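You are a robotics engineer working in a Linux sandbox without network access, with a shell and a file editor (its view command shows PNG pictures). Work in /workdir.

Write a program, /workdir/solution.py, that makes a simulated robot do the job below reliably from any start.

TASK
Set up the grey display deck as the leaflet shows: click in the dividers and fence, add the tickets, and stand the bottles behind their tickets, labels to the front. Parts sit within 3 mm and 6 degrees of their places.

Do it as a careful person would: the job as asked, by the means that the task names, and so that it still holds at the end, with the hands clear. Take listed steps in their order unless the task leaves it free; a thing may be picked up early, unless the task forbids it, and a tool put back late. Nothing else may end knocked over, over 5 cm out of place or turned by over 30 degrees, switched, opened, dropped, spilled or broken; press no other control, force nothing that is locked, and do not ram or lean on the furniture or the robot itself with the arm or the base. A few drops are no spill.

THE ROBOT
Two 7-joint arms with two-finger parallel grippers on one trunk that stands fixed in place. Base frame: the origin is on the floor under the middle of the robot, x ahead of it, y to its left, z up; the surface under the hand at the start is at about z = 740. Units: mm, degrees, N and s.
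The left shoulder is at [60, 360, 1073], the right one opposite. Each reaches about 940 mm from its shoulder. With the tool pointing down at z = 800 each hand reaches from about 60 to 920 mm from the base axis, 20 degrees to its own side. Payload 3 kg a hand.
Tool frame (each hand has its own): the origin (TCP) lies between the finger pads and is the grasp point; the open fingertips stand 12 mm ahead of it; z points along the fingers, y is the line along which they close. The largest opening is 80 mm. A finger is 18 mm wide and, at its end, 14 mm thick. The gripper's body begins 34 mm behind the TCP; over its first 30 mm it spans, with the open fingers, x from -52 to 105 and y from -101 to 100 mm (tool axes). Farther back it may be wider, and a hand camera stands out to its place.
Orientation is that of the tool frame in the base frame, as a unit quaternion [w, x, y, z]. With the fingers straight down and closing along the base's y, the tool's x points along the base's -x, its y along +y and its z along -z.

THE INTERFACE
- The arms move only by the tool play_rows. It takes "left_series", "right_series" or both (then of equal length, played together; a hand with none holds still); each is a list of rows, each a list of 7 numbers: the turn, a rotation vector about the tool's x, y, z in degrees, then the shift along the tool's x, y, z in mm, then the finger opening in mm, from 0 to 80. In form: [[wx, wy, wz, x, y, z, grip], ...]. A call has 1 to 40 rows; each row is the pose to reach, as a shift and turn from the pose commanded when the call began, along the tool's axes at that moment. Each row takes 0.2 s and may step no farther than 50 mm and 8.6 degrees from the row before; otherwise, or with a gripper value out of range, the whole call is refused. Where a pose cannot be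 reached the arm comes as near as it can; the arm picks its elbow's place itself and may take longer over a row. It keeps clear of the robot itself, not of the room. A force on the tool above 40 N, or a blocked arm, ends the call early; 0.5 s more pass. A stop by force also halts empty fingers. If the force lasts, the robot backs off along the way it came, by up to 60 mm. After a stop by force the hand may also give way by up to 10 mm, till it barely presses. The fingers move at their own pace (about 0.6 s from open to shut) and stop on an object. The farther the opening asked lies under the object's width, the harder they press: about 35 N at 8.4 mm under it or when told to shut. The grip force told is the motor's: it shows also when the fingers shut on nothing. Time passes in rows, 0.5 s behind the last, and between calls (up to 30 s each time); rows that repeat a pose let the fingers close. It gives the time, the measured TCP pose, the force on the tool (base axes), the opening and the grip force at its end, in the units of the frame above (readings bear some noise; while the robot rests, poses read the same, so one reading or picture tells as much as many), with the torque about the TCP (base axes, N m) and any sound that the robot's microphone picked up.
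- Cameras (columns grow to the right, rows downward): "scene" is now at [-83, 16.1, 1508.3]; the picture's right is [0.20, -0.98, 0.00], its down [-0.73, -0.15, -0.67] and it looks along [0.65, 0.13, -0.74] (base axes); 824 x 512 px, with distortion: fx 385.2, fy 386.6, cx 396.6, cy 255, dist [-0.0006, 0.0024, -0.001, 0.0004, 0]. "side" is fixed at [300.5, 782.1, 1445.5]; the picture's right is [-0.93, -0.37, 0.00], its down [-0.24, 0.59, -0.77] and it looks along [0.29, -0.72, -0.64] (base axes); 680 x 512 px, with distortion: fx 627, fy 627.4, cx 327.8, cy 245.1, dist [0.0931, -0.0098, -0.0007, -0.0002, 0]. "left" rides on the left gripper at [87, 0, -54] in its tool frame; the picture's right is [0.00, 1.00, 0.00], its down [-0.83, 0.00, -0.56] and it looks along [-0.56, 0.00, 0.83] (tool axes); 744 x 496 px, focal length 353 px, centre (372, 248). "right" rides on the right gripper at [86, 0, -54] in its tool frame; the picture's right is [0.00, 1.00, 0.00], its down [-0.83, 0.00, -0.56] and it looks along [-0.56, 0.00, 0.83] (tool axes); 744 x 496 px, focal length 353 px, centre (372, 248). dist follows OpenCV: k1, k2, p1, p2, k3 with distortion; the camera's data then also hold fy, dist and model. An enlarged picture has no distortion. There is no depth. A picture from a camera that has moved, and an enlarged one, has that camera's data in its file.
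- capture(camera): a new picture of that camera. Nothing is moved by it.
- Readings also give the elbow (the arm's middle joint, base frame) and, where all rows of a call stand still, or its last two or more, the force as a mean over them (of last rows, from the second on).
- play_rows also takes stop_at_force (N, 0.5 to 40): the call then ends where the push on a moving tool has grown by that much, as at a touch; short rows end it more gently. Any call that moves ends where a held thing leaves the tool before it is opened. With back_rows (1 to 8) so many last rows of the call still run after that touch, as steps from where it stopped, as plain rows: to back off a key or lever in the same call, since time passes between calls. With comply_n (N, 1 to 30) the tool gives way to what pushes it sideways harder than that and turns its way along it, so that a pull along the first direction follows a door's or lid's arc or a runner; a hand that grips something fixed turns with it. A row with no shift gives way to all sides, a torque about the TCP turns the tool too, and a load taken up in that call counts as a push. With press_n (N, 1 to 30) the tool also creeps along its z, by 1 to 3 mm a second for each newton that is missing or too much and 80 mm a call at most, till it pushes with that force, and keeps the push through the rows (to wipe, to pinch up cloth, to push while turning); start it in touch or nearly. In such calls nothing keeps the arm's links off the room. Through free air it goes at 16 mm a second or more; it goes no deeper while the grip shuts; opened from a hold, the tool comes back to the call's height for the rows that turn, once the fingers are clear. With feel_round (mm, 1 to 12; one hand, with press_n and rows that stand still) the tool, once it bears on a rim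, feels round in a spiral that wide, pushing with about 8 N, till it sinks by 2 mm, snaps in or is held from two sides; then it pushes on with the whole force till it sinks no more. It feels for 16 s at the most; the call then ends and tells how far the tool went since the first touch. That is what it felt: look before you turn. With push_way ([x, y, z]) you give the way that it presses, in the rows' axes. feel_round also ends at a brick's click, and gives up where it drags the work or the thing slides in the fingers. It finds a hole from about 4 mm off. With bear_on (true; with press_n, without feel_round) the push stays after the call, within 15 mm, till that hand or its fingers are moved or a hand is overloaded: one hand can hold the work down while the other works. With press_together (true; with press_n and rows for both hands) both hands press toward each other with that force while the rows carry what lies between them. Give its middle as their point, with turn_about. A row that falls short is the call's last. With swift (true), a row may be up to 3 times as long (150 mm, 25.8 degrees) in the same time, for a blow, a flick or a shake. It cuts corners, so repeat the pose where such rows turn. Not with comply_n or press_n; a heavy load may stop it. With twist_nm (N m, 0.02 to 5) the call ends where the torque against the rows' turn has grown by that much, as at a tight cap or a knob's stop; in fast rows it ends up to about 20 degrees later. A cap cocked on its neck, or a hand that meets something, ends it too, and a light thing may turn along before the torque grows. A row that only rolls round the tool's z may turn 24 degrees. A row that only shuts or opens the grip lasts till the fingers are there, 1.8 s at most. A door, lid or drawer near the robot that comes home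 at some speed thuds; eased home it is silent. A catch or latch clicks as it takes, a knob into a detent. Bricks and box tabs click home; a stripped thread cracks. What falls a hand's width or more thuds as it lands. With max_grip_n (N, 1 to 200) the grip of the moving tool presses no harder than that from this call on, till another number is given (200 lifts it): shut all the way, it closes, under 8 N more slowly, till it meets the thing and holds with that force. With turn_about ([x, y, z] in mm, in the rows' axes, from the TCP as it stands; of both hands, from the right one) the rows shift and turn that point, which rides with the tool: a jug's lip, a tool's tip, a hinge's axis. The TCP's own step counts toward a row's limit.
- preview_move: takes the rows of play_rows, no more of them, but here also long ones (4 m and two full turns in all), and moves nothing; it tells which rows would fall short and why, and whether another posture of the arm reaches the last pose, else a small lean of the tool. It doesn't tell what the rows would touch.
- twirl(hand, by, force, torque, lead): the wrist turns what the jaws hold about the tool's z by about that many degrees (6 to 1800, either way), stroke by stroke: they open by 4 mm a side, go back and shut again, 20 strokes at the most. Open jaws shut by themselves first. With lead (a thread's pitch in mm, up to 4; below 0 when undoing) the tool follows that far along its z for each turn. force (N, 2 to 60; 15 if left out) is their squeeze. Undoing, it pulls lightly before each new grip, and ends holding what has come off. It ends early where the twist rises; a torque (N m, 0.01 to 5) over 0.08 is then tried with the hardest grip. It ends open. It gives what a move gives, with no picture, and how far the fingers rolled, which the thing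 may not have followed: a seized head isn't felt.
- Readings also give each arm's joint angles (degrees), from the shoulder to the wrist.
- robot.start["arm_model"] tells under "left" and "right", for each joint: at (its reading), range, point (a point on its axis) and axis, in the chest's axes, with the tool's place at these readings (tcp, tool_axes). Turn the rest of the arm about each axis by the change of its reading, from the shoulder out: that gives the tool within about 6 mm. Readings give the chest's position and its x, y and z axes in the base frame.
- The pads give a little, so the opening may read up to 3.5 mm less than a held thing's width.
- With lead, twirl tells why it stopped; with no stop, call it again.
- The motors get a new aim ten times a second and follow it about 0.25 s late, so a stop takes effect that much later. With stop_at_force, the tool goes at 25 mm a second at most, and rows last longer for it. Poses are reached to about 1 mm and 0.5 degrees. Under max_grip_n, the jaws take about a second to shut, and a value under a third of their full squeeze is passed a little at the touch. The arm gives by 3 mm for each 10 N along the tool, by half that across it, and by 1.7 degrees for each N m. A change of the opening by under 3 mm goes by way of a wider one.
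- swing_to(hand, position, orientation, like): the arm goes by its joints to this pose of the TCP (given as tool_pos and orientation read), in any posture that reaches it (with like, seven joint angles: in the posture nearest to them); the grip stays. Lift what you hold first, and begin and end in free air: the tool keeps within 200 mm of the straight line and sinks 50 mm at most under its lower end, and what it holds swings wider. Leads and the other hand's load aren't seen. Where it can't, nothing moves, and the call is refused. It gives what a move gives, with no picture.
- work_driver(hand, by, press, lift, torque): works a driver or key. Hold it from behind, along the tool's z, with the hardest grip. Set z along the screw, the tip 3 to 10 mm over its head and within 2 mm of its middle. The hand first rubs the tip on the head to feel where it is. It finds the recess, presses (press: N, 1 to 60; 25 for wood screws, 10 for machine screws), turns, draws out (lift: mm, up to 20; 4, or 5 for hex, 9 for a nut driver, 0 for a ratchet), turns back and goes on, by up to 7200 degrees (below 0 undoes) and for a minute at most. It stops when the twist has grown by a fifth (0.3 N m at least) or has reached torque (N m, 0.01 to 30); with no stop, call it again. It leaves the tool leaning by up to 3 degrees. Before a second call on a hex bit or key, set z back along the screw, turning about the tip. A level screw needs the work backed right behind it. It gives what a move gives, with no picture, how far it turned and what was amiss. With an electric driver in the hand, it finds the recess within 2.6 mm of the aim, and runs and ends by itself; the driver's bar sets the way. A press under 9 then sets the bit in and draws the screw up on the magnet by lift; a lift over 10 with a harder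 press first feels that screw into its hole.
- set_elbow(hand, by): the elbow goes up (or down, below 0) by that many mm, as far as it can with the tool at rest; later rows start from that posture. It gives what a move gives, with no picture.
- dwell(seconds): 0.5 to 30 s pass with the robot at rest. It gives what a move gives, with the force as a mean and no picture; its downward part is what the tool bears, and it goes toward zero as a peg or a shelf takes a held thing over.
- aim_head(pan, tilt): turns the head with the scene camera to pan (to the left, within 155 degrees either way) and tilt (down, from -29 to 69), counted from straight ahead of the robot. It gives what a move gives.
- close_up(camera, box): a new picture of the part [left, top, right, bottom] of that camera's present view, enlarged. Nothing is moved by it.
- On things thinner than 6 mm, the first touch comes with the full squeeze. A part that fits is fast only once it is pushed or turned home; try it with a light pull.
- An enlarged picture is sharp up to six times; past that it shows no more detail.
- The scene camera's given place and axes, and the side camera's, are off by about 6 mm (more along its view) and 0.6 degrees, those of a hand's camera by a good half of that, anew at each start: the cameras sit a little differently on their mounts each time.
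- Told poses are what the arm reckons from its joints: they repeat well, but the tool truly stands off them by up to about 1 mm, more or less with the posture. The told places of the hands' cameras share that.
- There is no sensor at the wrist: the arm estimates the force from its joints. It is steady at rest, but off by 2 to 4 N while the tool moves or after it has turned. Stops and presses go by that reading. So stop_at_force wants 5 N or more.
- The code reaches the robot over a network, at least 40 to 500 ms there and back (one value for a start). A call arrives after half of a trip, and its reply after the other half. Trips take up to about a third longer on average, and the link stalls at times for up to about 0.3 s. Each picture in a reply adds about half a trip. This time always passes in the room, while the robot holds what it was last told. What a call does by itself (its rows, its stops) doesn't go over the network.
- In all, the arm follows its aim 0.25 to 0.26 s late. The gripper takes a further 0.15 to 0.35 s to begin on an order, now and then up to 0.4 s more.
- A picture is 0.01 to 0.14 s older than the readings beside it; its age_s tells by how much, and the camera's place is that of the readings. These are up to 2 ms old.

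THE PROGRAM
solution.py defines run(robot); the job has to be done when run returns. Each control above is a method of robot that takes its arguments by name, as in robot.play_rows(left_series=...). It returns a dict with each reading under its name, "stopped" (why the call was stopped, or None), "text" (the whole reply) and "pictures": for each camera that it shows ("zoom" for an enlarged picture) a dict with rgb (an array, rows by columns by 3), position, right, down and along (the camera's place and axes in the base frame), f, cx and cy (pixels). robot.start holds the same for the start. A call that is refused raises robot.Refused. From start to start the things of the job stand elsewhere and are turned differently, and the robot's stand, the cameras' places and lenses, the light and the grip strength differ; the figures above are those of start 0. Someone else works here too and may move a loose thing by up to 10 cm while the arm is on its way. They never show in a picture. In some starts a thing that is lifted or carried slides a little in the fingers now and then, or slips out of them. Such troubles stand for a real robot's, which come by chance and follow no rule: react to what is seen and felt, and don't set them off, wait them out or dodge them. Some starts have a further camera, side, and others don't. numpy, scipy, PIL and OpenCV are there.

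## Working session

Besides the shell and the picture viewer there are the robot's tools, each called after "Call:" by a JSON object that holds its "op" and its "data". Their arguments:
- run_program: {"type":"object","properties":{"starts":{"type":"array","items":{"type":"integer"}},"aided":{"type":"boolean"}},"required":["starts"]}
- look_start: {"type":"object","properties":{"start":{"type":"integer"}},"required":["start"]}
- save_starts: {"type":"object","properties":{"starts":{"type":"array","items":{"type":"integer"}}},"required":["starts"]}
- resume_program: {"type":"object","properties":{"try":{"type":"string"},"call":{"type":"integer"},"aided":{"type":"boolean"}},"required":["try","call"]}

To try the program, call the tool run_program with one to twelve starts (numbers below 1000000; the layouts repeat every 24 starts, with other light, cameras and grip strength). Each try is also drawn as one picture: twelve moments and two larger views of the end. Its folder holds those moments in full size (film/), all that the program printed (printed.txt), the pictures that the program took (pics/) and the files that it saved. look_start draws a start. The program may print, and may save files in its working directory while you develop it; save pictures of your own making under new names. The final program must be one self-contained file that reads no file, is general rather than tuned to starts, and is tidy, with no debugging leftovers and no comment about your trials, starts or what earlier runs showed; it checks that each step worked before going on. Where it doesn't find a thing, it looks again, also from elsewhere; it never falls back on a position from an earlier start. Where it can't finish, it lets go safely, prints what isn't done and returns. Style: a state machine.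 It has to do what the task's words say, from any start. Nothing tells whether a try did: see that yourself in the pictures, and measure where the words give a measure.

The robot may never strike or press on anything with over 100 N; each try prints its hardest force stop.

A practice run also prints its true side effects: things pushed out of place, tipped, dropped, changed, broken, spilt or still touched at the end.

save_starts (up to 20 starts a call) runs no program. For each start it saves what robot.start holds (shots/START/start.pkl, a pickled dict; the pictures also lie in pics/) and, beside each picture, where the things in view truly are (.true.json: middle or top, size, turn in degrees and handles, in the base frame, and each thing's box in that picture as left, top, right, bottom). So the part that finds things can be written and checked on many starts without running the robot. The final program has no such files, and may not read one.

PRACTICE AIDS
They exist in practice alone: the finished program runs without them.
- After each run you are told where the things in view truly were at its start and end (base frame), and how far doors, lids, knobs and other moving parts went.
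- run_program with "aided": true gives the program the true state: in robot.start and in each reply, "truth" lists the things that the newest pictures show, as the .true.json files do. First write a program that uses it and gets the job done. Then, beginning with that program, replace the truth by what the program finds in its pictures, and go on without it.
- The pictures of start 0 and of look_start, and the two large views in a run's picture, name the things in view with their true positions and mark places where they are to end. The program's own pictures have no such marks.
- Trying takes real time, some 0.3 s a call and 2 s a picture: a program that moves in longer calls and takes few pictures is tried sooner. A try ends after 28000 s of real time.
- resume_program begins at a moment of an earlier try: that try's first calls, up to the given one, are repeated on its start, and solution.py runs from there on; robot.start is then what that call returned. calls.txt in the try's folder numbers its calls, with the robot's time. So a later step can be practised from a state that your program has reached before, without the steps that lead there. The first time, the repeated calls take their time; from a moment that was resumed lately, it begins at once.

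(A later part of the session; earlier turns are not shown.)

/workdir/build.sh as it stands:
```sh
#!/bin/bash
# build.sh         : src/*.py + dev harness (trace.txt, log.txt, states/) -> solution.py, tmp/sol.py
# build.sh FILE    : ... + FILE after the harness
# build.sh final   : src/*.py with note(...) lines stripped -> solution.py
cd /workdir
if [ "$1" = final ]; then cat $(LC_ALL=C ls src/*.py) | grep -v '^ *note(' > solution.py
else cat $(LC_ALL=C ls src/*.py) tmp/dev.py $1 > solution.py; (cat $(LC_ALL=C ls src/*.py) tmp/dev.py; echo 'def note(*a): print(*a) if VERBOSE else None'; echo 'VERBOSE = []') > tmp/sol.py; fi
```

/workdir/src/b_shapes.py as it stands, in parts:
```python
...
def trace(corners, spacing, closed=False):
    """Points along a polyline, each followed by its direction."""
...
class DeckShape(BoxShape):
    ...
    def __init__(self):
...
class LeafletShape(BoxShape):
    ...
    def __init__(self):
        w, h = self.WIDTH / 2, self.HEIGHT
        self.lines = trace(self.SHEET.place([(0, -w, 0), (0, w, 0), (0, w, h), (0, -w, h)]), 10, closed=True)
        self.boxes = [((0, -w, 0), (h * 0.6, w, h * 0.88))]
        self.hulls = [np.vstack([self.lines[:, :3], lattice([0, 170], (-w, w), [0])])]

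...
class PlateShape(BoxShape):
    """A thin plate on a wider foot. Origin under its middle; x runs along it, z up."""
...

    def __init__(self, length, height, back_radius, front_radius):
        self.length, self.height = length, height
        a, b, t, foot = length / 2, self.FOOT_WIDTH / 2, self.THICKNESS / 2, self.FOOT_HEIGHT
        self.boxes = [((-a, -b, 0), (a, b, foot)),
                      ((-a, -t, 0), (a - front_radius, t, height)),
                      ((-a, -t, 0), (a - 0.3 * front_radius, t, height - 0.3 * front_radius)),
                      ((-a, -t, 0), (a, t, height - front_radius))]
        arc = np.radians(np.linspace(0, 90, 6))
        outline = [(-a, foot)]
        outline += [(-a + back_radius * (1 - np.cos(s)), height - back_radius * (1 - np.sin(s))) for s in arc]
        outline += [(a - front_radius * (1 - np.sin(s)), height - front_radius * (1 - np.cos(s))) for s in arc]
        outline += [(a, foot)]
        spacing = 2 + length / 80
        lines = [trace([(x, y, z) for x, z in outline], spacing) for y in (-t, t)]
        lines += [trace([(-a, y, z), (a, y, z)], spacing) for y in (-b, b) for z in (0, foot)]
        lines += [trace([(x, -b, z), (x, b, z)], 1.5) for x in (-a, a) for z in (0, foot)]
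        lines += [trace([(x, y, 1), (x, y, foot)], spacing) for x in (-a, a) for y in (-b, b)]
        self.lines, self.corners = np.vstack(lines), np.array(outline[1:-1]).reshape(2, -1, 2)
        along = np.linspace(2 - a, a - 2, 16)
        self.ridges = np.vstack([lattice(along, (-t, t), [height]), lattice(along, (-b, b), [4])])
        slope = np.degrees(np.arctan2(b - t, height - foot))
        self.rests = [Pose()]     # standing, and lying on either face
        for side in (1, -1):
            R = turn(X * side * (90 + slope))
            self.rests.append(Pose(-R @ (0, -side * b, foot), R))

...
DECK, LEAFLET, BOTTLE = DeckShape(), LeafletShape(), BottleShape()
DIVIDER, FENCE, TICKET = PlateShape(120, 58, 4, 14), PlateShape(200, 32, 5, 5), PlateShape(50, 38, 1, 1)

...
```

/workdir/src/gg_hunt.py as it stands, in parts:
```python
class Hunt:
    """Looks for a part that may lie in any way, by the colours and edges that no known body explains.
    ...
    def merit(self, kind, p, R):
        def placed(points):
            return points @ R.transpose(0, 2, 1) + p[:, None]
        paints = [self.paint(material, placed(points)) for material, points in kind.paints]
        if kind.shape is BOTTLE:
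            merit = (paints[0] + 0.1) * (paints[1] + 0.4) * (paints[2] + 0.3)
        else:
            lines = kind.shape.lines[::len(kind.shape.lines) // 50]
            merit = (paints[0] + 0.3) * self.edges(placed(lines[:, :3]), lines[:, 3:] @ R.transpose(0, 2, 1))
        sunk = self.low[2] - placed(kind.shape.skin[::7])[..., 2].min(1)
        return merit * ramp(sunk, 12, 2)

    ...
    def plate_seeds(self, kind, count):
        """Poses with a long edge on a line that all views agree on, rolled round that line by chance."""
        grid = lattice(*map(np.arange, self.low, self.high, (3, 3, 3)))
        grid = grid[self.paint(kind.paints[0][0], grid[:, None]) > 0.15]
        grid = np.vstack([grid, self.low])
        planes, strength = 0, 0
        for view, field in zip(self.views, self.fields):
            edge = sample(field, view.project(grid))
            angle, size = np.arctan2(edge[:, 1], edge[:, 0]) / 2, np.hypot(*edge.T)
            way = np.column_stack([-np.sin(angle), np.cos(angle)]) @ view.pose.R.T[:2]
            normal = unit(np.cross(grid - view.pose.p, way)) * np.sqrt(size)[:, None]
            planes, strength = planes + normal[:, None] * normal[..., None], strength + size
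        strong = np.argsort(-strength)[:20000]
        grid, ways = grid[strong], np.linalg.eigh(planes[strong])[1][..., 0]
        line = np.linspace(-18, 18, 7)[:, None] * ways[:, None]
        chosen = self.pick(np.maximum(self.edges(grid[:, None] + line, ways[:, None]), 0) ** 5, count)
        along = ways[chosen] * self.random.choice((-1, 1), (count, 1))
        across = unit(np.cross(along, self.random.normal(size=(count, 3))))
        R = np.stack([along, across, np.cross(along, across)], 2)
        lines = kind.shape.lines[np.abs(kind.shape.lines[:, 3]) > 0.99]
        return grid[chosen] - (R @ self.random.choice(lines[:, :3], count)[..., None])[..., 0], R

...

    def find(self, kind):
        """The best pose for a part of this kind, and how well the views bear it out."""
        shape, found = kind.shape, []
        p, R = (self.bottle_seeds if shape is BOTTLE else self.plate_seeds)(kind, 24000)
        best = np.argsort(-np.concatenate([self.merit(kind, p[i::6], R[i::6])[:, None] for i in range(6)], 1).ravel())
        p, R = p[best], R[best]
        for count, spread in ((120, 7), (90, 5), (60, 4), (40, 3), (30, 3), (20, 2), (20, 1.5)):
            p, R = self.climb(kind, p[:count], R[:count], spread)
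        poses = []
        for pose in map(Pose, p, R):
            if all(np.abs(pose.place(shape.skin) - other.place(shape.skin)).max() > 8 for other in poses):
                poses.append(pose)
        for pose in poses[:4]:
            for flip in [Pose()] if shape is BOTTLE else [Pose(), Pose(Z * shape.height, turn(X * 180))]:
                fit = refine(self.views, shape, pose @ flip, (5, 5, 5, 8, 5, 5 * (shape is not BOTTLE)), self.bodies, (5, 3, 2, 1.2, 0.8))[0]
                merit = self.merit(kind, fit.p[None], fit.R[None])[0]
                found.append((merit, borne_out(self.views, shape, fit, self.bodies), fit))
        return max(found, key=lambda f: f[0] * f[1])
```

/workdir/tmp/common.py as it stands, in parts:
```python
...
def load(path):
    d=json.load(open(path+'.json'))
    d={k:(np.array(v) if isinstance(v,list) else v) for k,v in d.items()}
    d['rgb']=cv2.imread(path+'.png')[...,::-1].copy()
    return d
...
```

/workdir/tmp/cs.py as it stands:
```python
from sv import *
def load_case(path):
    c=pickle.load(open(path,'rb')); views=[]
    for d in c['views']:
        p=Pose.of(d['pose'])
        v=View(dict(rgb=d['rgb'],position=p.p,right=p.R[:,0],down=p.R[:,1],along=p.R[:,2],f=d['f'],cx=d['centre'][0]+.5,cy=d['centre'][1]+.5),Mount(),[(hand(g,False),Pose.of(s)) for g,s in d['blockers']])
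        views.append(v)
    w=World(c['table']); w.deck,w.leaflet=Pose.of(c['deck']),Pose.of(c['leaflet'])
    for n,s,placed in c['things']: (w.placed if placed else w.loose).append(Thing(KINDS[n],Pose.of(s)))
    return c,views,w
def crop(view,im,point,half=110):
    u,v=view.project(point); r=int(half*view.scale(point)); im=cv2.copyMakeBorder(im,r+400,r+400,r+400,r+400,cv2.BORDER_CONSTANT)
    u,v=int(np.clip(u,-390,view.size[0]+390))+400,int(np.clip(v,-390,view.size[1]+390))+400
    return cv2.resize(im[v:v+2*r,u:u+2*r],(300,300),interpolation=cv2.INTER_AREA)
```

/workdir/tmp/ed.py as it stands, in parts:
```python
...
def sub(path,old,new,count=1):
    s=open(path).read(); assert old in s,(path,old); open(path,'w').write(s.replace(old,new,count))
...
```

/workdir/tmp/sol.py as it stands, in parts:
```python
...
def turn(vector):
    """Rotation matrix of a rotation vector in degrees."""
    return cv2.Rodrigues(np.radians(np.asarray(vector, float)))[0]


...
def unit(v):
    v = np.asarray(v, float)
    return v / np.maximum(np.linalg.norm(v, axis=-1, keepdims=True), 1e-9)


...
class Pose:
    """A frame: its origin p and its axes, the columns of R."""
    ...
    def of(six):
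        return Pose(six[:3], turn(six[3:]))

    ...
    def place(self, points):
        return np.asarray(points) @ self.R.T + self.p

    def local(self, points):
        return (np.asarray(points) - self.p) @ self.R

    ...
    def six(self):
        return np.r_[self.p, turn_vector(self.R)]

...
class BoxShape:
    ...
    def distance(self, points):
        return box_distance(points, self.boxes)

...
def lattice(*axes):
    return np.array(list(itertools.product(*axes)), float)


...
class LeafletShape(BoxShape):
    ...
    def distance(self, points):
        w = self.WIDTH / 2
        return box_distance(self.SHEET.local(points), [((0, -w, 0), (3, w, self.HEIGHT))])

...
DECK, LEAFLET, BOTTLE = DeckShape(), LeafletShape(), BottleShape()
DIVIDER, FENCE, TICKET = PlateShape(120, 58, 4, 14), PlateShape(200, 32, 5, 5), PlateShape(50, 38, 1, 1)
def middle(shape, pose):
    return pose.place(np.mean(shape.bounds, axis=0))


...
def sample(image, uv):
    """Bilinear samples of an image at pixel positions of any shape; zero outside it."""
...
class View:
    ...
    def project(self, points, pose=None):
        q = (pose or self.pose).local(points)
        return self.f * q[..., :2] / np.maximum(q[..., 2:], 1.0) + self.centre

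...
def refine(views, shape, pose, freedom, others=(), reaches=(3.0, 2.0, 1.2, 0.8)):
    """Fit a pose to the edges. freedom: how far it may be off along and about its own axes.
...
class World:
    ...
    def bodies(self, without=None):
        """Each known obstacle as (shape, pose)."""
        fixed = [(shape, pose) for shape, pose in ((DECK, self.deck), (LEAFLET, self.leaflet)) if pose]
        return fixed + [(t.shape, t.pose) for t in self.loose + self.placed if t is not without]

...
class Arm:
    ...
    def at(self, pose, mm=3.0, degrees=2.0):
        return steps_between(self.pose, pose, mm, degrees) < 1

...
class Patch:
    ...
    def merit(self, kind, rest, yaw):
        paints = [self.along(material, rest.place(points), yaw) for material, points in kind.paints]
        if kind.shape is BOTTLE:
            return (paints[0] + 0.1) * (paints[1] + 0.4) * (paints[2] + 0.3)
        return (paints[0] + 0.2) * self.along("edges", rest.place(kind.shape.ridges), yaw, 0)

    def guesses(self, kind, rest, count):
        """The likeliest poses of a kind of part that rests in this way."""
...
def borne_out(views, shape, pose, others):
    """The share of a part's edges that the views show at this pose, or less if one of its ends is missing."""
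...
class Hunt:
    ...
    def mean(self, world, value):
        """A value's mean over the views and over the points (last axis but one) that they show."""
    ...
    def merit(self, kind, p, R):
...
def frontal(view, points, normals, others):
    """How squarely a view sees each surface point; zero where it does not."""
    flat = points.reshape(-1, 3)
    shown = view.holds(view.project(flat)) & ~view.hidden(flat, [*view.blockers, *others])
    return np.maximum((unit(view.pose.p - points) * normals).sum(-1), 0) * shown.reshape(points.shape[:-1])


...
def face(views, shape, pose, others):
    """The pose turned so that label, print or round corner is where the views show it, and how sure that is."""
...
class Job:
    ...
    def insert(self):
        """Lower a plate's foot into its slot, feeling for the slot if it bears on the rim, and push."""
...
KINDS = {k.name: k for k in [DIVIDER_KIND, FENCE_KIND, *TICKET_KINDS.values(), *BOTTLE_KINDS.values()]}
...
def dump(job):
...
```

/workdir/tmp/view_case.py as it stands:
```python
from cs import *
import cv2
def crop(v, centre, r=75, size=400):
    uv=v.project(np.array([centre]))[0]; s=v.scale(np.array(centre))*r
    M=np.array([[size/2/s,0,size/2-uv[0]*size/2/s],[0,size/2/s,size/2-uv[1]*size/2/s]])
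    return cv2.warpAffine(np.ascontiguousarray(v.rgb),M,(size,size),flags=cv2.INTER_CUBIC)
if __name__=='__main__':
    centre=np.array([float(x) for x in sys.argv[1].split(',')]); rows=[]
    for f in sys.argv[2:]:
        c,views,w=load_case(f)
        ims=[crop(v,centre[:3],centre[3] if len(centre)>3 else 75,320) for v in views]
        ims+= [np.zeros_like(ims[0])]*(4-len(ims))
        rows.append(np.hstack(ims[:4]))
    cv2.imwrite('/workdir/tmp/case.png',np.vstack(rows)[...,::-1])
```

View /workdir/tmp/case.png

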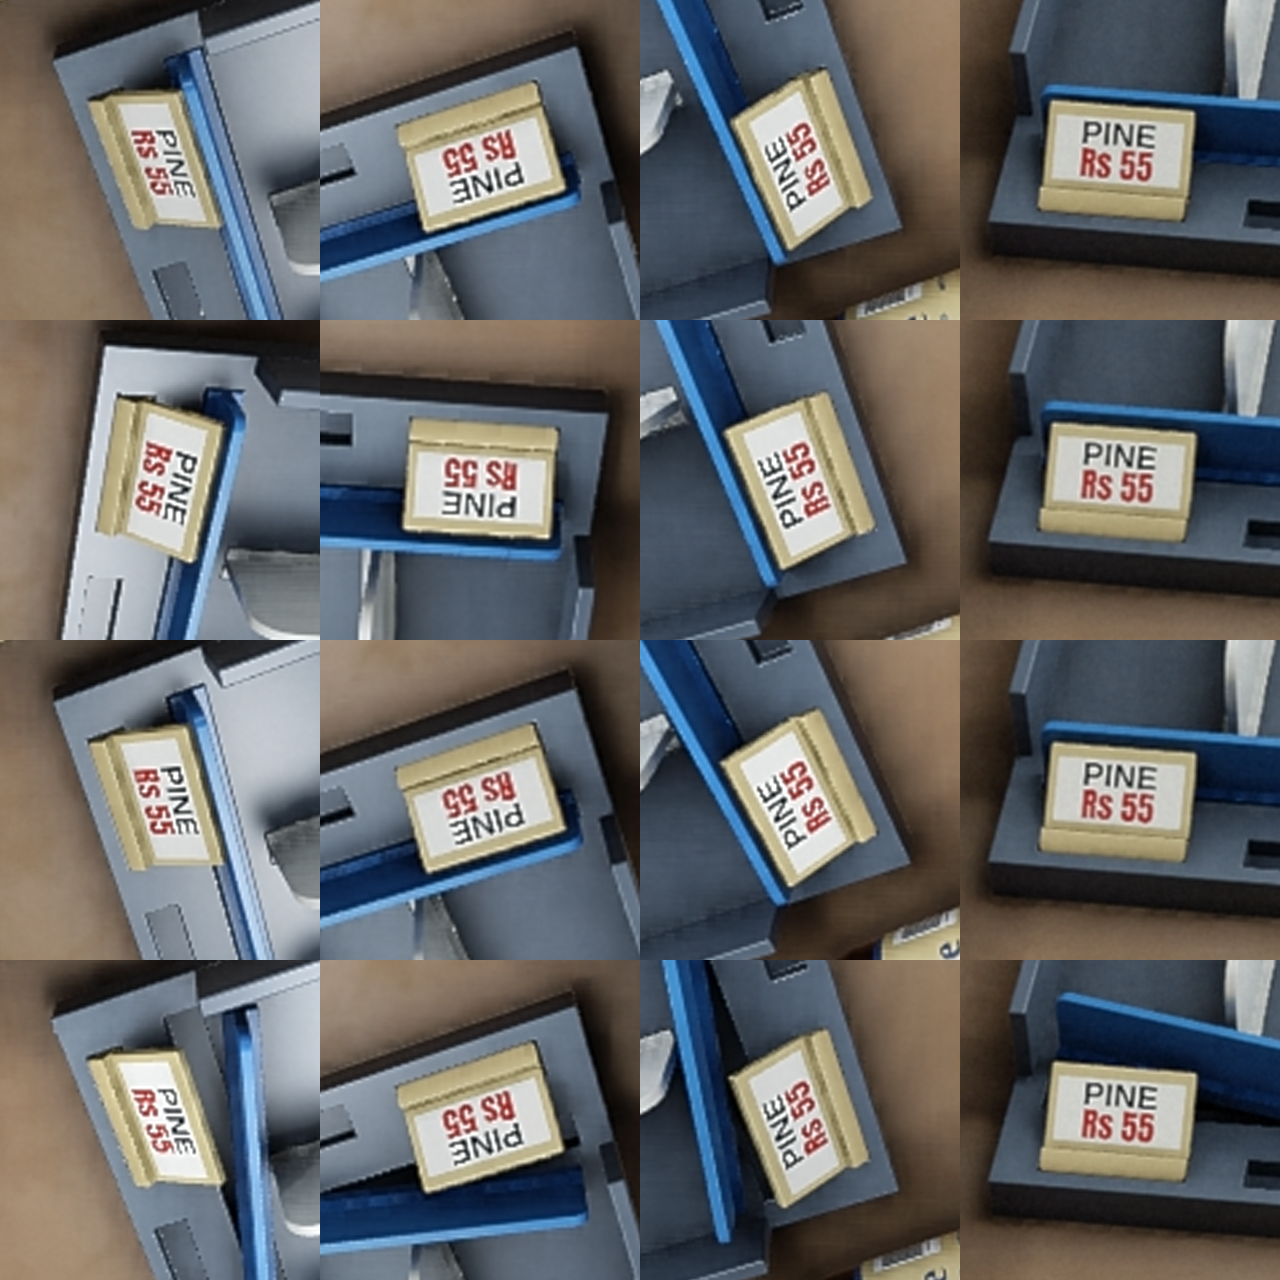

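```bash
cd /workdir && cat src/c_vision.py src/h_facing.py; ls runs/0{19,20,21}*/cases/*.pkl | wc -l; du -sh runs | tail -1; df -h /workdir | tail -1
```

```text
# ----------------------------------------------------------------------------
# Pictures, and fitting shapes to their edges
# ----------------------------------------------------------------------------

@dataclass
class Mount:
    """How a camera truly sits, relative to its told place."""
    error: Pose = field(default_factory=Pose)


def unpacked(values):
    """Shares from 0 to 1 are stored as bytes."""
    return values * np.float32(1 / 255) if values.dtype == np.uint8 else values


def sample(image, uv):
    """Bilinear samples of an image at pixel positions of any shape; zero outside it."""
    flat = np.nan_to_num(uv.reshape(-1, 2)).astype(np.float32)
    count = len(flat)
    flat = np.pad(flat, ((0, -count % 1024 + 1024), (0, 0))).reshape(-1, 1024, 2)
    values = cv2.remap(image, flat, None, cv2.INTER_LINEAR)
    return unpacked(values.reshape((-1,) + image.shape[2:])[:count].reshape(uv.shape[:-1] + image.shape[2:]))


def edge_ways(image, faint):
    """At each pixel the doubled direction across an edge, nearly a unit vector where the edge is clear."""
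    gx, gy = (cv2.Scharr(image, -1, *order, scale=1 / 32) for order in ((1, 0), (0, 1)))
    xx, yy, xy = (cv2.transform(product, np.full((1, 3), 1 / 3)) for product in (gx * gx, gy * gy, gx * gy))
    return np.dstack([xx - yy, 2 * xy]) / (xx + yy + faint ** 2)[..., None]


class View:
    """One picture, free of distortion, with the camera that took it."""

    def __init__(self, picture, mount, blockers=()):
        axes = np.column_stack([picture["right"], picture["down"], picture["along"]])
        self.told = Pose(picture["position"], Rotation.from_matrix(axes).as_matrix())
        self.mount, self.blockers = mount, list(blockers)
        self.f = float(picture["f"])
        self.centre = np.array([picture["cx"], picture["cy"]]) - 0.5
        rgb = np.ascontiguousarray(picture["rgb"])
        if "dist" in picture:
            (cx, cy), f = self.centre, self.f
            rgb = cv2.undistort(rgb, np.array([[f, 0, cx], [0, picture["fy"], cy], [0, 0, 1]]),
                                np.array(picture["dist"], float), None,
                                np.array([[f, 0, cx], [0, f, cy], [0, 0, 1]]))
        self.rgb, self.size = rgb, np.array(rgb.shape[1::-1])
        self.tone = cv2.GaussianBlur(np.log(rgb + np.float32(25)), (0, 0), 0.8)
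        self.fields = {}

    @property
    def pose(self):
        return self.told @ self.mount.error

    def uncovered(self, bodies):
        """One where the picture shows neither the camera's own fingers nor one of the bodies."""
        area = np.full(self.rgb.shape[:2], 255, np.uint8)
        for shape, pose in [*self.blockers, *bodies]:
            for hull in shape.hulls:
                points = pose.place(hull)
                points = points[self.pose.local(points)[:, 2] > 10]
                if len(points) > 2:
                    uv = np.clip(self.project(points), -1e4, 1e4).astype(np.int32)
                    cv2.fillConvexPoly(area, cv2.convexHull(uv), 0)
        return area

    @cached_property
    def open_area(self):
        return self.uncovered([])

    @cached_property
    def colours(self):
        return materials(self.rgb)

    def project(self, points, pose=None):
        q = (pose or self.pose).local(points)
        return self.f * q[..., :2] / np.maximum(q[..., 2:], 1.0) + self.centre

    def holds(self, uv, margin=3):
        return ((uv > margin) & (uv < self.size - 1 - margin)).all(-1)

    def scale(self, points):
        """Pixels per mm at these points."""
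        return self.f / np.maximum(self.pose.local(points)[..., 2], 1.0)

    def hidden(self, points, bodies):
        """Which points lie behind one of the bodies, each a (shape, pose)."""
        hidden = np.zeros(len(points), bool)
        for shape, pose in bodies:
            start, eye = pose.local(points), pose.local(self.pose.p)
            way = unit(eye - start) + 1e-9
            low, high = shape.bounds
            a, b = (low - start) / way, (high - start) / way
            near = np.maximum(np.minimum(a, b).max(1), 0.5)
            far = np.minimum(np.maximum(a, b).min(1), np.linalg.norm(eye - start, axis=1))
            crossing = np.flatnonzero((far > near) & ~hidden)
            if len(crossing):
                steps = near[crossing, None] + (far - near)[crossing, None] * np.linspace(0, 1, 50) ** 1.5
                path = start[crossing, None] + steps[..., None] * way[crossing, None]
                hidden[crossing] = (shape.distance(path) < -0.15).any(1)
        return hidden

    def edge_field(self, blur):
        """The picture's edges, smeared over blur pixels."""
        blur = 0.7 * 1.4 ** round(np.log(max(blur / 0.7, 1)) / np.log(1.4))
        if blur not in self.fields:
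            smooth = cv2.GaussianBlur(self.tone, (0, 0), min(0.5 * blur, 1.2))
            self.fields = dict(list(self.fields.items())[-1:])
            self.fields[blur] = cv2.GaussianBlur(edge_ways(smooth, 0.025), (0, 0), blur)
        return self.fields[blur]

    def outline(self, shape, pose, others=()):
        """The shape's edge points (in its own frame) that this view shows, and their normals in it."""
        points, ways = shape.edges(pose.local(self.pose.p))
        world = pose.place(points)
        uv = self.project(world)
        along = self.project(pose.place(points + ways)) - uv
        keep = self.holds(uv) & (np.linalg.norm(along, axis=1) > 0.15 * self.scale(world))
        keep[keep] = ~self.hidden(world[keep], [(shape, pose), *self.blockers, *others])
        return points[keep], unit(along[keep]) @ np.array([[0, 1], [-1, 0]])

    def edge_score(self, world, normals, blur):
        """How well edges with these normals show at these points (last axis but one)."""
        doubled = np.column_stack([normals[:, 0] ** 2 - normals[:, 1] ** 2, 2 * normals.prod(1)])
        return (sample(self.edge_field(blur), self.project(world)) * doubled).sum(-1)


class Match:
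    """A shape's edge points paired with the nearest clear edges, within reach mm, of one view."""

    def __init__(self, view, shape, pose, reach, others=()):
        points, normals = view.outline(shape, pose, others)
        self.view, self.expected = view, points
        world = pose.place(points)
        uv, scale = view.project(world), view.scale(world)
        span = np.maximum(reach * scale, 1.5)[:, None]
        limit = np.ceil(span.max(initial=1.5)) + 1.5
        steps = np.arange(-limit, limit + 0.1, 0.5)
        line = uv[:, None] + steps[:, None] * normals[:, None]
        sideways = (normals @ np.array([[0, -1], [1, 0]]))[:, None]
        profile = sum(sample(view.tone, line + k * sideways) for k in (-3, -1.5, 0, 1.5, 3)) / 5
        slope = np.sqrt(((profile[:, 2:] - profile[:, :-2]) ** 2).mean(2))
        left, centre, right, steps = slope[:, :-2], slope[:, 1:-1], slope[:, 2:], steps[2:-2]
        peak = (centre >= left) & (centre > right) & (centre > 0.012) & (np.abs(steps) <= span)
        merit = peak * np.sqrt(centre) * np.exp(-(steps / span) ** 2)
        best = (np.arange(len(points)), merit.argmax(1))
        bend = np.minimum(left[best] - 2 * centre[best] + right[best], -1e-9)
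        offset = steps[best[1]] + 0.25 * (left[best] - right[best]) / bend
        found = (merit[best] > 0) & view.holds(uv + offset[:, None] * normals)
        self.points, self.normals, self.scale = points[found], normals[found], scale[found]
        self.target = (uv + offset[:, None] * normals)[found]
        self.strength = np.minimum(centre[best][found] / 0.04, 1.0)
        self.weights = self.strength

    def misses(self, pose, camera=None):
        """Distances in mm between the edge points at this pose and their edges."""
        uv = self.view.project(pose.place(self.points), camera)
        return ((uv - self.target) * self.normals).sum(1) / self.scale

    def reweigh(self, pose, spread, camera=None):
        self.weights = self.strength / (1 + (self.misses(pose, camera) / spread) ** 2)

    def agreeing(self, pose):
        return np.abs(self.misses(pose)) < np.maximum(0.5, 0.9 / self.scale)


def refine(views, shape, pose, freedom, others=(), reaches=(3.0, 2.0, 1.2, 0.8)):
    """Fit a pose to the edges. freedom: how far it may be off along and about its own axes.
    Gives the pose and the share of its visible edge points that lie on edges."""
    freedom = np.array(freedom, float)
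    free = np.eye(6)[freedom > 0] * freedom
    start, x = pose, np.zeros(len(free))
    for reach in reaches:
        matches = [Match(view, shape, pose, reach, others) for view in views]
        for _ in range(3):
            for m in matches:
                m.reweigh(pose, reach / 3)

            def residuals(x):
                moved = start @ Pose.of(x @ free)
                return np.concatenate([m.misses(moved) * m.weights / 0.6 for m in matches] + [x])
            x = solve(residuals, x, rounds=1)
            pose = start @ Pose.of(x @ free)
    return pose, sum(m.agreeing(pose).sum() for m in matches) / max(sum(len(m.expected) for m in matches), 30)


def slide(views, shape, pose, span, step, turns=(0,), others=(), axes=np.eye(3)):
    """The best fit among poses shifted by up to span mm along two axes and turned about the third."""
    offsets = np.arange(-span, span + 0.01, step)
    shifts = lattice(offsets, offsets) @ axes[:2]
    best = (-np.inf, pose)
    for angle in turns:
        turned = Pose(pose.p, turn(axes[2] * angle) @ pose.R)
        turned = turned.shifted(middle(shape, pose) - middle(shape, turned))
        total, count = np.zeros(len(shifts)), 0
        for view in views:
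            points, normals = view.outline(shape, turned, others)
            skip = 1 + len(points) // 200
            world = turned.place(points[::skip]) + shifts[:, None]
            blur = min(0.5 * step * view.scale(middle(shape, pose)), 6)
            total += view.edge_score(world, normals[::skip], blur).sum(1)
            count += world.shape[1]
        total -= 0.01 * count * (shifts ** 2).sum(1) / span ** 2
        if total.max() / max(count, 20) > best[0]:
            best = (total.max() / max(count, 20), turned.shifted(shifts[total.argmax()]))
    return best[1], best[0]


def frontal(view, points, normals, others):
    """How squarely a view sees each surface point; zero where it does not."""
    flat = points.reshape(-1, 3)
    shown = view.holds(view.project(flat)) & ~view.hidden(flat, [*view.blockers, *others])
    return np.maximum((unit(view.pose.p - points) * normals).sum(-1), 0) * shown.reshape(points.shape[:-1])


def around(pose, angles, heights):
    """Points on a bottle's side, a row for each height, and their normals."""
    a = np.radians(angles)
    normals = np.column_stack([np.cos(a), np.sin(a), 0 * a])
    return pose.place(BOTTLE.RADIUS * normals + np.multiply.outer(heights, Z)[:, None]), normals @ pose.R.T


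def label_roughly(views, pose, others):
    """The turn about a bottle's axis to the middle of its label, from where label and bare side show."""
    angles, evidence = np.arange(-180, 180, 4.0), 0
    points, normals = around(pose, angles, np.array([11, 16, 86, 90, 28, 36, 44, 52, 62, 72.0]))
    for view in views:
        tones = sample(view.tone, view.project(points))
        contrast = np.linalg.norm(np.median(tones[4:], 0)[None] - tones[:4], axis=2).min(0)
        weight = ramp(frontal(view, points[2:], normals, others).min(0), 0.25, 0.5)
        evidence = evidence + weight * (2 * ramp(contrast, 0.15, 0.4) - 1)
    offsets = np.abs(wrap(angles[:, None] - angles))
    return angles[(np.tanh((BOTTLE.LABEL_SPAN / 2 - offsets) / 25) @ np.tanh(evidence)).argmax()]


def label_exactly(views, pose, others):
    """The same turn from the round mark in the middle of the label, or None if no view shows that."""
    pixel = np.radians(BOTTLE.RADIUS)
    x, z = np.meshgrid(np.arange(-29, 30) * pixel, np.arange(-22, 23) * pixel)
    mark = (np.hypot(x, z) < 8.8) & ~((z > -5.2) & (np.abs(x) < 0.42 * (5.8 - z)))
    mark = cv2.GaussianBlur(mark.astype(np.float32), (0, 0), 1.5)
    angles = np.arange(-209, 210.0)
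    points, normals = around(pose, angles, BOTTLE.MARK_HEIGHT + np.arange(-30, 31) * pixel)
    sightings = []
    for view in views:
        strip = sample(view.tone, view.project(points)).mean(2)
        square = frontal(view, points[30], normals, others)
        weight = np.minimum(square[8:-50], square[50:-8]) * square[29:-29]
        fit = np.abs(cv2.matchTemplate(strip, mark, cv2.TM_CCOEFF_NORMED)).max(0) * (weight > 0.04)
        i = fit.argmax()
        if fit[i] > 0.62:
            sightings.append((weight[i] * min(view.scale(points[30, i + 29]), 3) * fit[i] ** 4, angles[i + 29]))
    if not sightings:
        return None
    weights, found = np.array(sightings).T
    offsets = wrap(found - found[weights.argmax()])
    return found[weights.argmax()] + np.average(offsets, weights=weights * (np.abs(offsets) < 12))


def print_evidence(views, pose, others):
    """Positive if a ticket's print is on the side where this pose has it (its -y), negative if opposite."""
    evidence = 0.0
    for view, side in itertools.product(views, (-1, 1)):
        points = pose.place(lattice(np.arange(-16, 17, 1.5), [2 * side], np.arange(15, 32, 1.5)))
        square = frontal(view, points, side * pose.R[:, 1], others).min()
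        tones = sample(view.tone, view.project(points))
        pattern = np.linalg.norm(tones - tones.mean(0), axis=1).mean()
        evidence -= side * ramp(square * view.scale(pose.p), 0.25, 0.8) * (2 * ramp(pattern, 0.07, 0.17) - 1)
    return evidence


def corner_evidence(views, pose, others):
    """Positive if a divider's big round corner is at the end where this pose has it, negative if opposite."""
    evidence = 0.0
    for view, (sign, turned) in itertools.product(views, ((1, pose), (-1, pose @ HALF_TURN))):
        points, normals = view.outline(DIVIDER, turned, others)
        corner = (np.abs(points[:, 0]) > 50) & (points[:, 2] > 48)
        square = abs(unit(view.pose.p - pose.p) @ pose.R[:, 1])
        if corner.sum() > 3:
            score = view.edge_score(turned.place(points[corner]), normals[corner], 0.8).mean()
            evidence += sign * 5 * score * ramp(square * view.scale(pose.p), 0.2, 0.8)
    return evidence


def face(views, shape, pose, others):
    """The pose turned so that label, print or round corner is where the views show it, and how sure that is."""
    if shape is BOTTLE:
        exact = label_exactly(views, pose, others)
        angle = label_roughly(views, pose, others) if exact is None else exact
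        return pose @ Pose(R=turn(Z * angle)), 0.5 if exact is None else 1.0
    evidence = {TICKET: print_evidence, DIVIDER: corner_evidence}.get(shape, lambda *_: 1.0)(views, pose, others)
    return pose if evidence >= 0 else pose @ HALF_TURN, abs(evidence)


124
2.9G	runs
/dev/vda        252G  4.5G   77G   6% /
```

```bash
cd /workdir && cat tmp/ed.py && python - <<'EOF'
import sys; sys.path.insert(0,'tmp')
from ed import *
sub('src/gg_hunt.py','''    def find(self, kind):
        """The best pose for a part of this kind, and how well the views bear it out."""
        shape, found = kind.shape, []
''','''    def guesses(self, kind):
        """A few likely poses for a part of this kind that differ from each other."""
        shape = kind.shape
''')
sub('src/gg_hunt.py','''        for pose in poses[:4]:
            for flip''','''        return poses[:4]

    def find(self, kind):
        """The best pose for a part of this kind, and how well the views bear it out."""
        shape, found = kind.shape, []
        for pose in self.guesses(kind):
            for flip''')
EOF
./build.sh; cat > tmp/hunt_all.py <<'EOF'
from cs import *
import time
out=sys.argv[1]; res={}
for f in sys.argv[2:]:
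    c,views,w=load_case(f)
    for name in dict.fromkeys(c['missing']):
        k=KINDS[name]; words=name.split()
        known=[middle(t.shape,t.pose) for t in w.loose+w.placed if t.kind is k]
        tr=[t for t in c['truth'] if all(x in t['name'] for x in words) and 'centre' in t and all(np.linalg.norm(np.array(t['centre'])-m)>6 for m in known)]
        if not tr: continue
        h=Hunt(views,w.bodies(),c['centre']-(180,180,0),c['centre']+(180,180,130))
        res[f,name]=dict(truth=tr[-1],guesses=[p.six() for p in h.guesses(k)])
pickle.dump(res,open(out,'wb'))
EOF
cd tmp; ls ../runs/0{19,20,21}*/cases/*.pkl > cl.txt; (awk 'NR%2' cl.txt | xargs env OMP_NUM_THREADS=1 python hunt_all.py hg0.pkl &  awk 'NR%2==0' cl.txt | xargs env OMP_NUM_THREADS=1 python hunt_all.py hg1.pkl; wait); ls -la hg*.pkl
```

```text
import os
os.chdir('/workdir')
def sub(path,old,new,count=1):
    s=open(path).read(); assert old in s,(path,old); open(path,'w').write(s.replace(old,new,count))
def cut(path,start,end,new):
    s=open(path).read(); i=s.index(start); j=s.index(end,i); open(path,'w').write(s[:i]+new+s[j:])
-rw-r--r-- 1 agent agent 28420 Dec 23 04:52 hg0.pkl
-rw-r--r-- 1 agent agent 29026 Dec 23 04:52 hg1.pkl
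```

```bash
cd /workdir/tmp && cat > hunt_sel.py <<'EOF'
from cs import *
res={}
for f in sys.argv[2:]: res.update(pickle.load(open(f,'rb')))
out={}
def agreement(views,shape,pose,others):
    a=shape.length/2-1
    best=[]
    for side in (1,-1):
        pts=pose.place(lattice(np.linspace(-a,a,33),[2*side],np.linspace(9,shape.height-1,20)))
        tex=[]
        for v in views:
            sq=frontal(v,pts,side*pose.R[:,1],others)
            if (sq>0.25).mean()>0.7:
                t=sample(v.tone,v.project(pts)); tex.append((t,sq>0.25))
        for (t,m),(u,n) in itertools.combinations(tex,2):
            k=m&n
            if k.sum()>100:
                x,y=t[k]-t[k].mean(0),u[k]-u[k].mean(0)
                best.append((x*y).mean()/np.sqrt(((x*x).mean()+.01)*((y*y).mean()+.01)))
    return np.mean(best) if best else 0
for (f,name),r in res.items():
    c,views,w=load_case(f); k=KINDS[name]; shape=k.shape
    h=Hunt(views,w.bodies(),c['centre']-(180,180,0),c['centre']+(180,180,130)); rows=[]
    for g in r['guesses']:
        pose=Pose.of(g)
        for flip in [Pose()] if shape is BOTTLE else [Pose(), Pose(Z * shape.height, turn(X * 180))]:
            fit = refine(views, shape, pose @ flip, (5, 5, 5, 8, 5, 5 * (shape is not BOTTLE)), h.bodies, (5, 3, 2, 1.2, 0.8))[0]
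            pts=fit.place(shape.skin)
            gap=min([s.distance(at.local(pts)).min() for s,at in h.bodies]+[pts[:,2].min()-w.table])
            rows.append(dict(pose=fit.six(),merit=h.merit(k,fit.p[None],fit.R[None])[0],share=borne_out(views,shape,fit,h.bodies),gap=gap,
                ncc=agreement(views,shape,fit,h.bodies) if shape is TICKET else 0,
                err=np.linalg.norm(middle(shape,fit)-r['truth']['centre']),dt=fit.lean-r['truth']['tilt']))
    out[f,name]=rows
pickle.dump(out,open(sys.argv[1],'wb'))
EOF
(OMP_NUM_THREADS=1 python hunt_sel.py hs0.pkl hg0.pkl & OMP_NUM_THREADS=1 python hunt_sel.py hs1.pkl hg1.pkl; wait)
cat > hunt_ev.py <<'EOF'
import pickle,numpy as np,sys
o={}
for f in ('hs0.pkl','hs1.pkl'): o.update(pickle.load(open(f,'rb')))
ok=lambda r:r['err']<3.5 and abs(r['dt'])<6
print(len(o))
for (f,n),rows in sorted(o.items()):
    b=max(rows,key=lambda r:r['merit']*r['share']); good=[r for r in rows if ok(r)]
    fmt=lambda r:"m%.2f s%.2f gap%.1f ncc%.2f err%.1f dt%.0f"%(r['merit'],r['share'],r['gap'],r['ncc'],r['err'],r['dt'])
    if not ok(b): print(f[8:].replace('/cases',''),n,'|',fmt(b),'|',fmt(max(good,key=lambda r:r['share'])) if good else 'no good')
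EOF
python hunt_ev.py
```

```text
124
020_start16/117.pkl divider | m0.58 s0.70 gap-0.0 ncc0.00 err265.5 dt92 | no good
020_start16/134.pkl divider | m0.56 s0.67 gap-0.3 ncc0.00 err265.8 dt90 | no good
020_start16/211.pkl divider | m0.61 s0.83 gap0.3 ncc0.00 err7.8 dt-3 | no good
020_start16/227.pkl divider | m0.62 s0.89 gap-0.5 ncc0.00 err6.5 dt-2 | no good
020_start16/303.pkl fence | m0.85 s0.78 gap-0.1 ncc0.00 err6.4 dt1 | no good
020_start16/377.pkl whitener ticket | m0.19 s0.73 gap-8.7 ncc0.73 err6.2 dt0 | no good
020_start16/392.pkl whitener ticket | m0.22 s0.74 gap-8.7 ncc0.00 err6.7 dt7 | no good
020_start16/402.pkl whitener ticket | m0.25 s0.61 gap-8.4 ncc0.66 err6.2 dt179 | no good
020_start16/411.pkl whitener ticket | m0.29 s0.52 gap-5.0 ncc0.68 err11.1 dt173 | no good
020_start16/427.pkl whitener ticket | m0.22 s0.65 gap-8.7 ncc0.00 err8.5 dt12 | no good
020_start16/437.pkl whitener ticket | m0.23 s0.75 gap-8.7 ncc0.60 err6.3 dt5 | no good
020_start16/64.pkl divider | m0.59 s0.67 gap0.1 ncc0.00 err265.3 dt92 | no good
020_start16/81.pkl divider | m0.57 s0.72 gap0.3 ncc0.00 err265.8 dt91 | no good
020_start16/99.pkl divider | m0.59 s0.81 gap-0.9 ncc0.00 err265.4 dt92 | no good
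021_start17/112.pkl divider | m0.48 s0.70 gap-1.3 ncc0.00 err1.9 dt9 | m0.48 s0.67 gap-1.4 ncc0.00 err1.1 dt-0
021_start19/305.pkl pine ticket | m0.36 s0.74 gap-1.9 ncc0.28 err0.8 dt16 | m0.34 s0.76 gap-4.2 ncc0.20 err1.4 dt-2
021_start21/250.pkl pine ticket | m0.34 s0.61 gap-4.5 ncc0.65 err3.4 dt86 | m0.24 s0.85 gap-8.2 ncc0.64 err1.4 dt-0
021_start21/266.pkl pine ticket | m0.24 s0.74 gap-2.0 ncc0.48 err8.7 dt88 | no good
021_start21/283.pkl pine ticket | m0.35 s0.62 gap-3.0 ncc0.60 err4.9 dt84 | no good
021_start21/301.pkl pine ticket | m0.35 s0.68 gap-3.8 ncc0.55 err4.7 dt84 | m0.23 s0.84 gap-9.0 ncc0.64 err2.0 dt-1
021_start21/317.pkl pine ticket | m0.25 s0.74 gap-1.6 ncc0.48 err8.7 dt87 | no good
021_start21/334.pkl pine ticket | m0.34 s0.64 gap-2.9 ncc0.53 err4.9 dt84 | no good
021_start21/352.pkl pine ticket | m0.26 s0.75 gap-1.9 ncc0.56 err8.0 dt63 | no good
021_start21/372.pkl pine ticket | m0.32 s0.67 gap-8.5 ncc0.56 err3.2 dt90 | no good
021_start21/390.pkl pine ticket | m0.31 s0.68 gap-2.0 ncc0.52 err8.1 dt60 | no good
021_start21/429.pkl pine ticket | m0.32 s0.63 gap-2.2 ncc0.55 err7.7 dt17 | no good
021_start21/455.pkl pine ticket | m0.34 s0.53 gap-1.7 ncc0.63 err8.3 dt13 | no good
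021_start21/464.pkl pine ticket | m0.33 s0.64 gap-6.0 ncc0.56 err7.1 dt29 | no good
```

```bash
cd /workdir/tmp && cat > t_panel.py <<'EOF'
from cs import *
o={}
for f in ('hs0.pkl','hs1.pkl'): o.update(pickle.load(open(f,'rb')))
ims=[]
for (f,n),rows in sorted(o.items()):
    if 'ticket' not in n: continue
    b=max(rows,key=lambda r:r['share'])
    if b['err']>2.5 or b['ncc']<0.55 or b['share']<0.8: continue
    c,views,w=load_case(f); pose=face(views,TICKET,Pose.of(b['pose']),w.bodies())[0]
    x,z=np.meshgrid(np.arange(-30,30,.2),np.arange(42,-4,-.2))
    pts=pose.place(np.stack([x,0*x-2,z],-1))
    v=max(views,key=lambda v:-unit(v.pose.p-pose.p)@pose.R[:,1])
    im=(sample(v.rgb,v.project(pts))*255).astype(np.uint8).copy()
    for zz in (0,8,10,35,38): cv2.line(im,(0,int((42-zz)*5)),(25,int((42-zz)*5)),(255,255,0))
    for xx in (-25,-22,22,25): cv2.line(im,(int((30+xx)*5),0),(int((30+xx)*5),15),(255,255,0))
    ims.append(im)
print(len(ims)); ims=ims[:4]
cv2.imwrite('case.png',np.hstack(ims)[...,::-1])
EOF
python t_panel.py
```

```text
12
```

View /workdir/tmp/case.png

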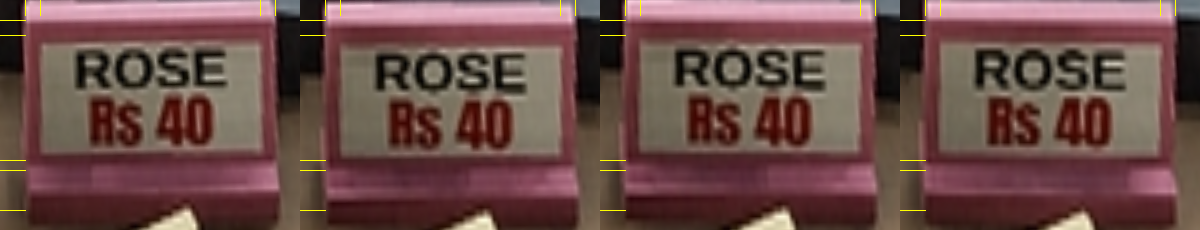

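```bash
cd /workdir && python - <<'EOF'
import sys; sys.path.insert(0,'tmp')
from ed import *
sub('src/b_shapes.py','''    def __init__(self, length, height, back_radius, front_radius):
        self.length, self.height = length, height
''','''    def __init__(self, length, height, back_radius, front_radius, panel=None):
        self.length, self.height = length, height
''')
sub('src/b_shapes.py','''        along = np.linspace(2 - a, a - 2, 16)
''','''        self.sketch = self.lines[::len(self.lines) // 50]      # fewer of them, and the border of its print
        if panel:
            x, low, high = panel
            border = trace([(-x, -t, low), (x, -t, low), (x, -t, high), (-x, -t, high)], 5, closed=True)
            self.sketch = np.vstack([self.sketch, border])
        along = np.linspace(2 - a, a - 2, 16)
''')
sub('src/b_shapes.py','''DIVIDER, FENCE, TICKET = PlateShape(120, 58, 4, 14), PlateShape(200, 32, 5, 5), PlateShape(50, 38, 1, 1)''',
'''DIVIDER, FENCE = PlateShape(120, 58, 4, 14), PlateShape(200, 32, 5, 5)
TICKET = PlateShape(50, 38, 1, 1, panel=(22, 11, 34))''')
sub('src/gg_hunt.py','''            lines = kind.shape.lines[::len(kind.shape.lines) // 50]
''','''            lines = kind.shape.sketch
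''')
sub('src/gg_hunt.py','''        lines = kind.shape.lines[np.abs(kind.shape.lines[:, 3]) > 0.99]''','''        lines = kind.shape.sketch[np.abs(kind.shape.sketch[:, 3]) > 0.99]''')
sub('src/gg_hunt.py','''            for flip in [Pose()] if shape is BOTTLE else [Pose(), Pose(Z * shape.height, turn(X * 180))]:''',
'''            for flip in [Pose()] if shape is BOTTLE else [Pose(), Pose(Z * shape.height, turn(Y * 180))]:''')
EOF
sed -i 's/turn(X \* 180))\]:/turn(Y * 180))]:/' tmp/hunt_sel.py
./build.sh; cd tmp; cat > hunt_run.sh <<'EOF'
export OMP_NUM_THREADS=1
(awk 'NR%2' cl.txt | xargs python hunt_all.py hg0.pkl; python hunt_sel.py hs0.pkl hg0.pkl) &
(awk 'NR%2==0' cl.txt | xargs python hunt_all.py hg1.pkl; python hunt_sel.py hs1.pkl hg1.pkl) & wait
python hunt_ev.py
EOF
grep -v start16 cl.txt > cl2.txt; mv cl2.txt cl.txt; time bash hunt_run.sh
```

```text
110
020_start11/270.pkl whitener ticket | m0.31 s0.68 gap0.0 ncc0.59 err2.5 dt9 | no good
020_start14/472.pkl whitener ticket | m0.62 s0.62 gap-0.0 ncc0.00 err3.1 dt8 | no good
021_start19/305.pkl pine ticket | m0.33 s0.74 gap-1.9 ncc0.28 err0.8 dt16 | m0.31 s0.76 gap-3.3 ncc0.21 err1.6 dt-2
021_start21/266.pkl pine ticket | m0.30 s0.70 gap-6.4 ncc0.57 err4.3 dt94 | m0.17 s0.90 gap-8.9 ncc0.67 err1.5 dt2
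021_start21/283.pkl pine ticket | m0.38 s0.62 gap-4.4 ncc0.66 err3.7 dt84 | m0.20 s0.93 gap-8.7 ncc0.67 err1.6 dt-0
021_start21/301.pkl pine ticket | m0.39 s0.71 gap-3.9 ncc0.65 err4.7 dt78 | m0.22 s0.85 gap-9.0 ncc0.64 err2.0 dt-1
021_start21/317.pkl pine ticket | m0.32 s0.67 gap-8.6 ncc0.61 err3.5 dt93 | m0.21 s0.89 gap-8.9 ncc0.66 err1.9 dt2
021_start21/334.pkl pine ticket | m0.39 s0.64 gap-2.9 ncc0.53 err4.9 dt84 | m0.19 s0.92 gap-8.9 ncc0.64 err1.7 dt0
021_start21/372.pkl pine ticket | m0.36 s0.75 gap-5.6 ncc0.52 err5.7 dt75 | no good
021_start21/390.pkl pine ticket | m0.40 s0.60 gap-2.0 ncc0.50 err5.2 dt81 | m0.21 s0.87 gap-8.7 ncc0.61 err1.8 dt1
021_start21/410.pkl pine ticket | m0.34 s0.56 gap-4.4 ncc0.61 err1.6 dt72 | m0.23 s0.82 gap-8.9 ncc0.63 err2.0 dt-0
021_start21/429.pkl pine ticket | m0.36 s0.69 gap-7.2 ncc0.55 err5.9 dt45 | no good
021_start21/446.pkl pine ticket | m0.29 s0.80 gap-7.3 ncc0.64 err1.6 dt-7 | m0.25 s0.79 gap-7.3 ncc0.68 err1.5 dt-5
021_start21/455.pkl pine ticket | m0.27 s0.81 gap-7.2 ncc0.41 err2.9 dt-12 | no good
021_start21/464.pkl pine ticket | m0.27 s0.82 gap-6.9 ncc0.40 err3.2 dt-13 | no good
real	4m23.440s
user	8m35.352s
sys	0m5.505s
```

```bash
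cd /workdir/tmp && cat > hunt_ev.py <<'EOF'
import pickle,numpy as np,sys
o={}
for f in ('hs0.pkl','hs1.pkl'): o.update(pickle.load(open(f,'rb')))
ok=lambda r:r['err']<3.5 and abs(r['dt'])<6
print(len(o))
for name,score in dict(a=lambda r:r['share'],b=lambda r:r['share']+.25*r['merit'],c=lambda r:r['share']+.5*r['merit'],d=lambda r:r['share']+.25*r['merit']+.3*r['ncc']).items():
  print(name,sum(not ok(max(rows,key=score)) for rows in o.values()))
for (f,n),rows in sorted(o.items()):
    b=max(rows,key=lambda r:r['share']+.25*r['merit']); good=[r for r in rows if ok(r)]
    fmt=lambda r:"m%.2f s%.2f gap%.1f ncc%.2f err%.1f dt%.0f"%(r['merit'],r['share'],r['gap'],r['ncc'],r['err'],r['dt'])
    if not ok(b): print(f[8:].replace('/cases',''),n,'|',fmt(b),'|',fmt(max(good,key=lambda r:r['share'])) if good else 'no good')
m=[max(rows,key=lambda r:r['share']+.25*r['merit']) for rows in o.values()]
print(np.sort([r['merit'] for r in m if ok(r)])[:14].round(2), np.sort([r['share'] for r in m if ok(r)])[:14].round(2))
EOF
python hunt_ev.py; python view_case.py 613,170,767,55 ../runs/021_start21/cases/{429,464}.pkl >/dev/null; python - <<'EOF'
import pickle
for f in ['020_start11/cases/270','020_start14/cases/472','021_start19/cases/305']:
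    c=pickle.load(open('/workdir/runs/'+f+'.pkl','rb')); print(f,c['missing'],[(t['centre'],t['tilt']) for t in c['truth'] if all(w in t['name'] for w in c['missing'][0].split())][-1:],c['deck'][:3])
EOF
```

```text
110
a 8
b 7
c 7
d 8
020_start11/270.pkl whitener ticket | m0.31 s0.68 gap0.0 ncc0.59 err2.5 dt9 | no good
020_start14/472.pkl whitener ticket | m0.62 s0.62 gap-0.0 ncc0.00 err3.1 dt8 | no good
021_start21/372.pkl pine ticket | m0.36 s0.75 gap-5.6 ncc0.52 err5.7 dt75 | no good
021_start21/429.pkl pine ticket | m0.20 s0.77 gap-8.9 ncc0.00 err10.8 dt46 | no good
021_start21/446.pkl pine ticket | m0.29 s0.80 gap-7.3 ncc0.64 err1.6 dt-7 | m0.25 s0.79 gap-7.3 ncc0.68 err1.5 dt-5
021_start21/455.pkl pine ticket | m0.27 s0.81 gap-7.2 ncc0.41 err2.9 dt-12 | no good
021_start21/464.pkl pine ticket | m0.27 s0.82 gap-6.9 ncc0.40 err3.2 dt-13 | no good
[0.2  0.2  0.21 0.21 0.21 0.22 0.23 0.23 0.23 0.25 0.26 0.29 0.31 0.37] [0.58 0.68 0.69 0.69 0.7  0.7  0.7  0.7  0.7  0.71 0.71 0.71 0.72 0.72]
020_start11/cases/270 ['whitener ticket'] [([595.0, 87.0, 777.0], 0)] [588.68001106 101.27765444 757.79932535]
020_start14/cases/472 ['whitener ticket'] [([579.0, -84.0, 759.0], 0)] [688.18506242  50.31869523 757.7972937 ]
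021_start19/cases/305 ['pine ticket'] [([601.0, 200.0, 776.0], 47)] [586.96720418 149.62813642 757.99521613]
```

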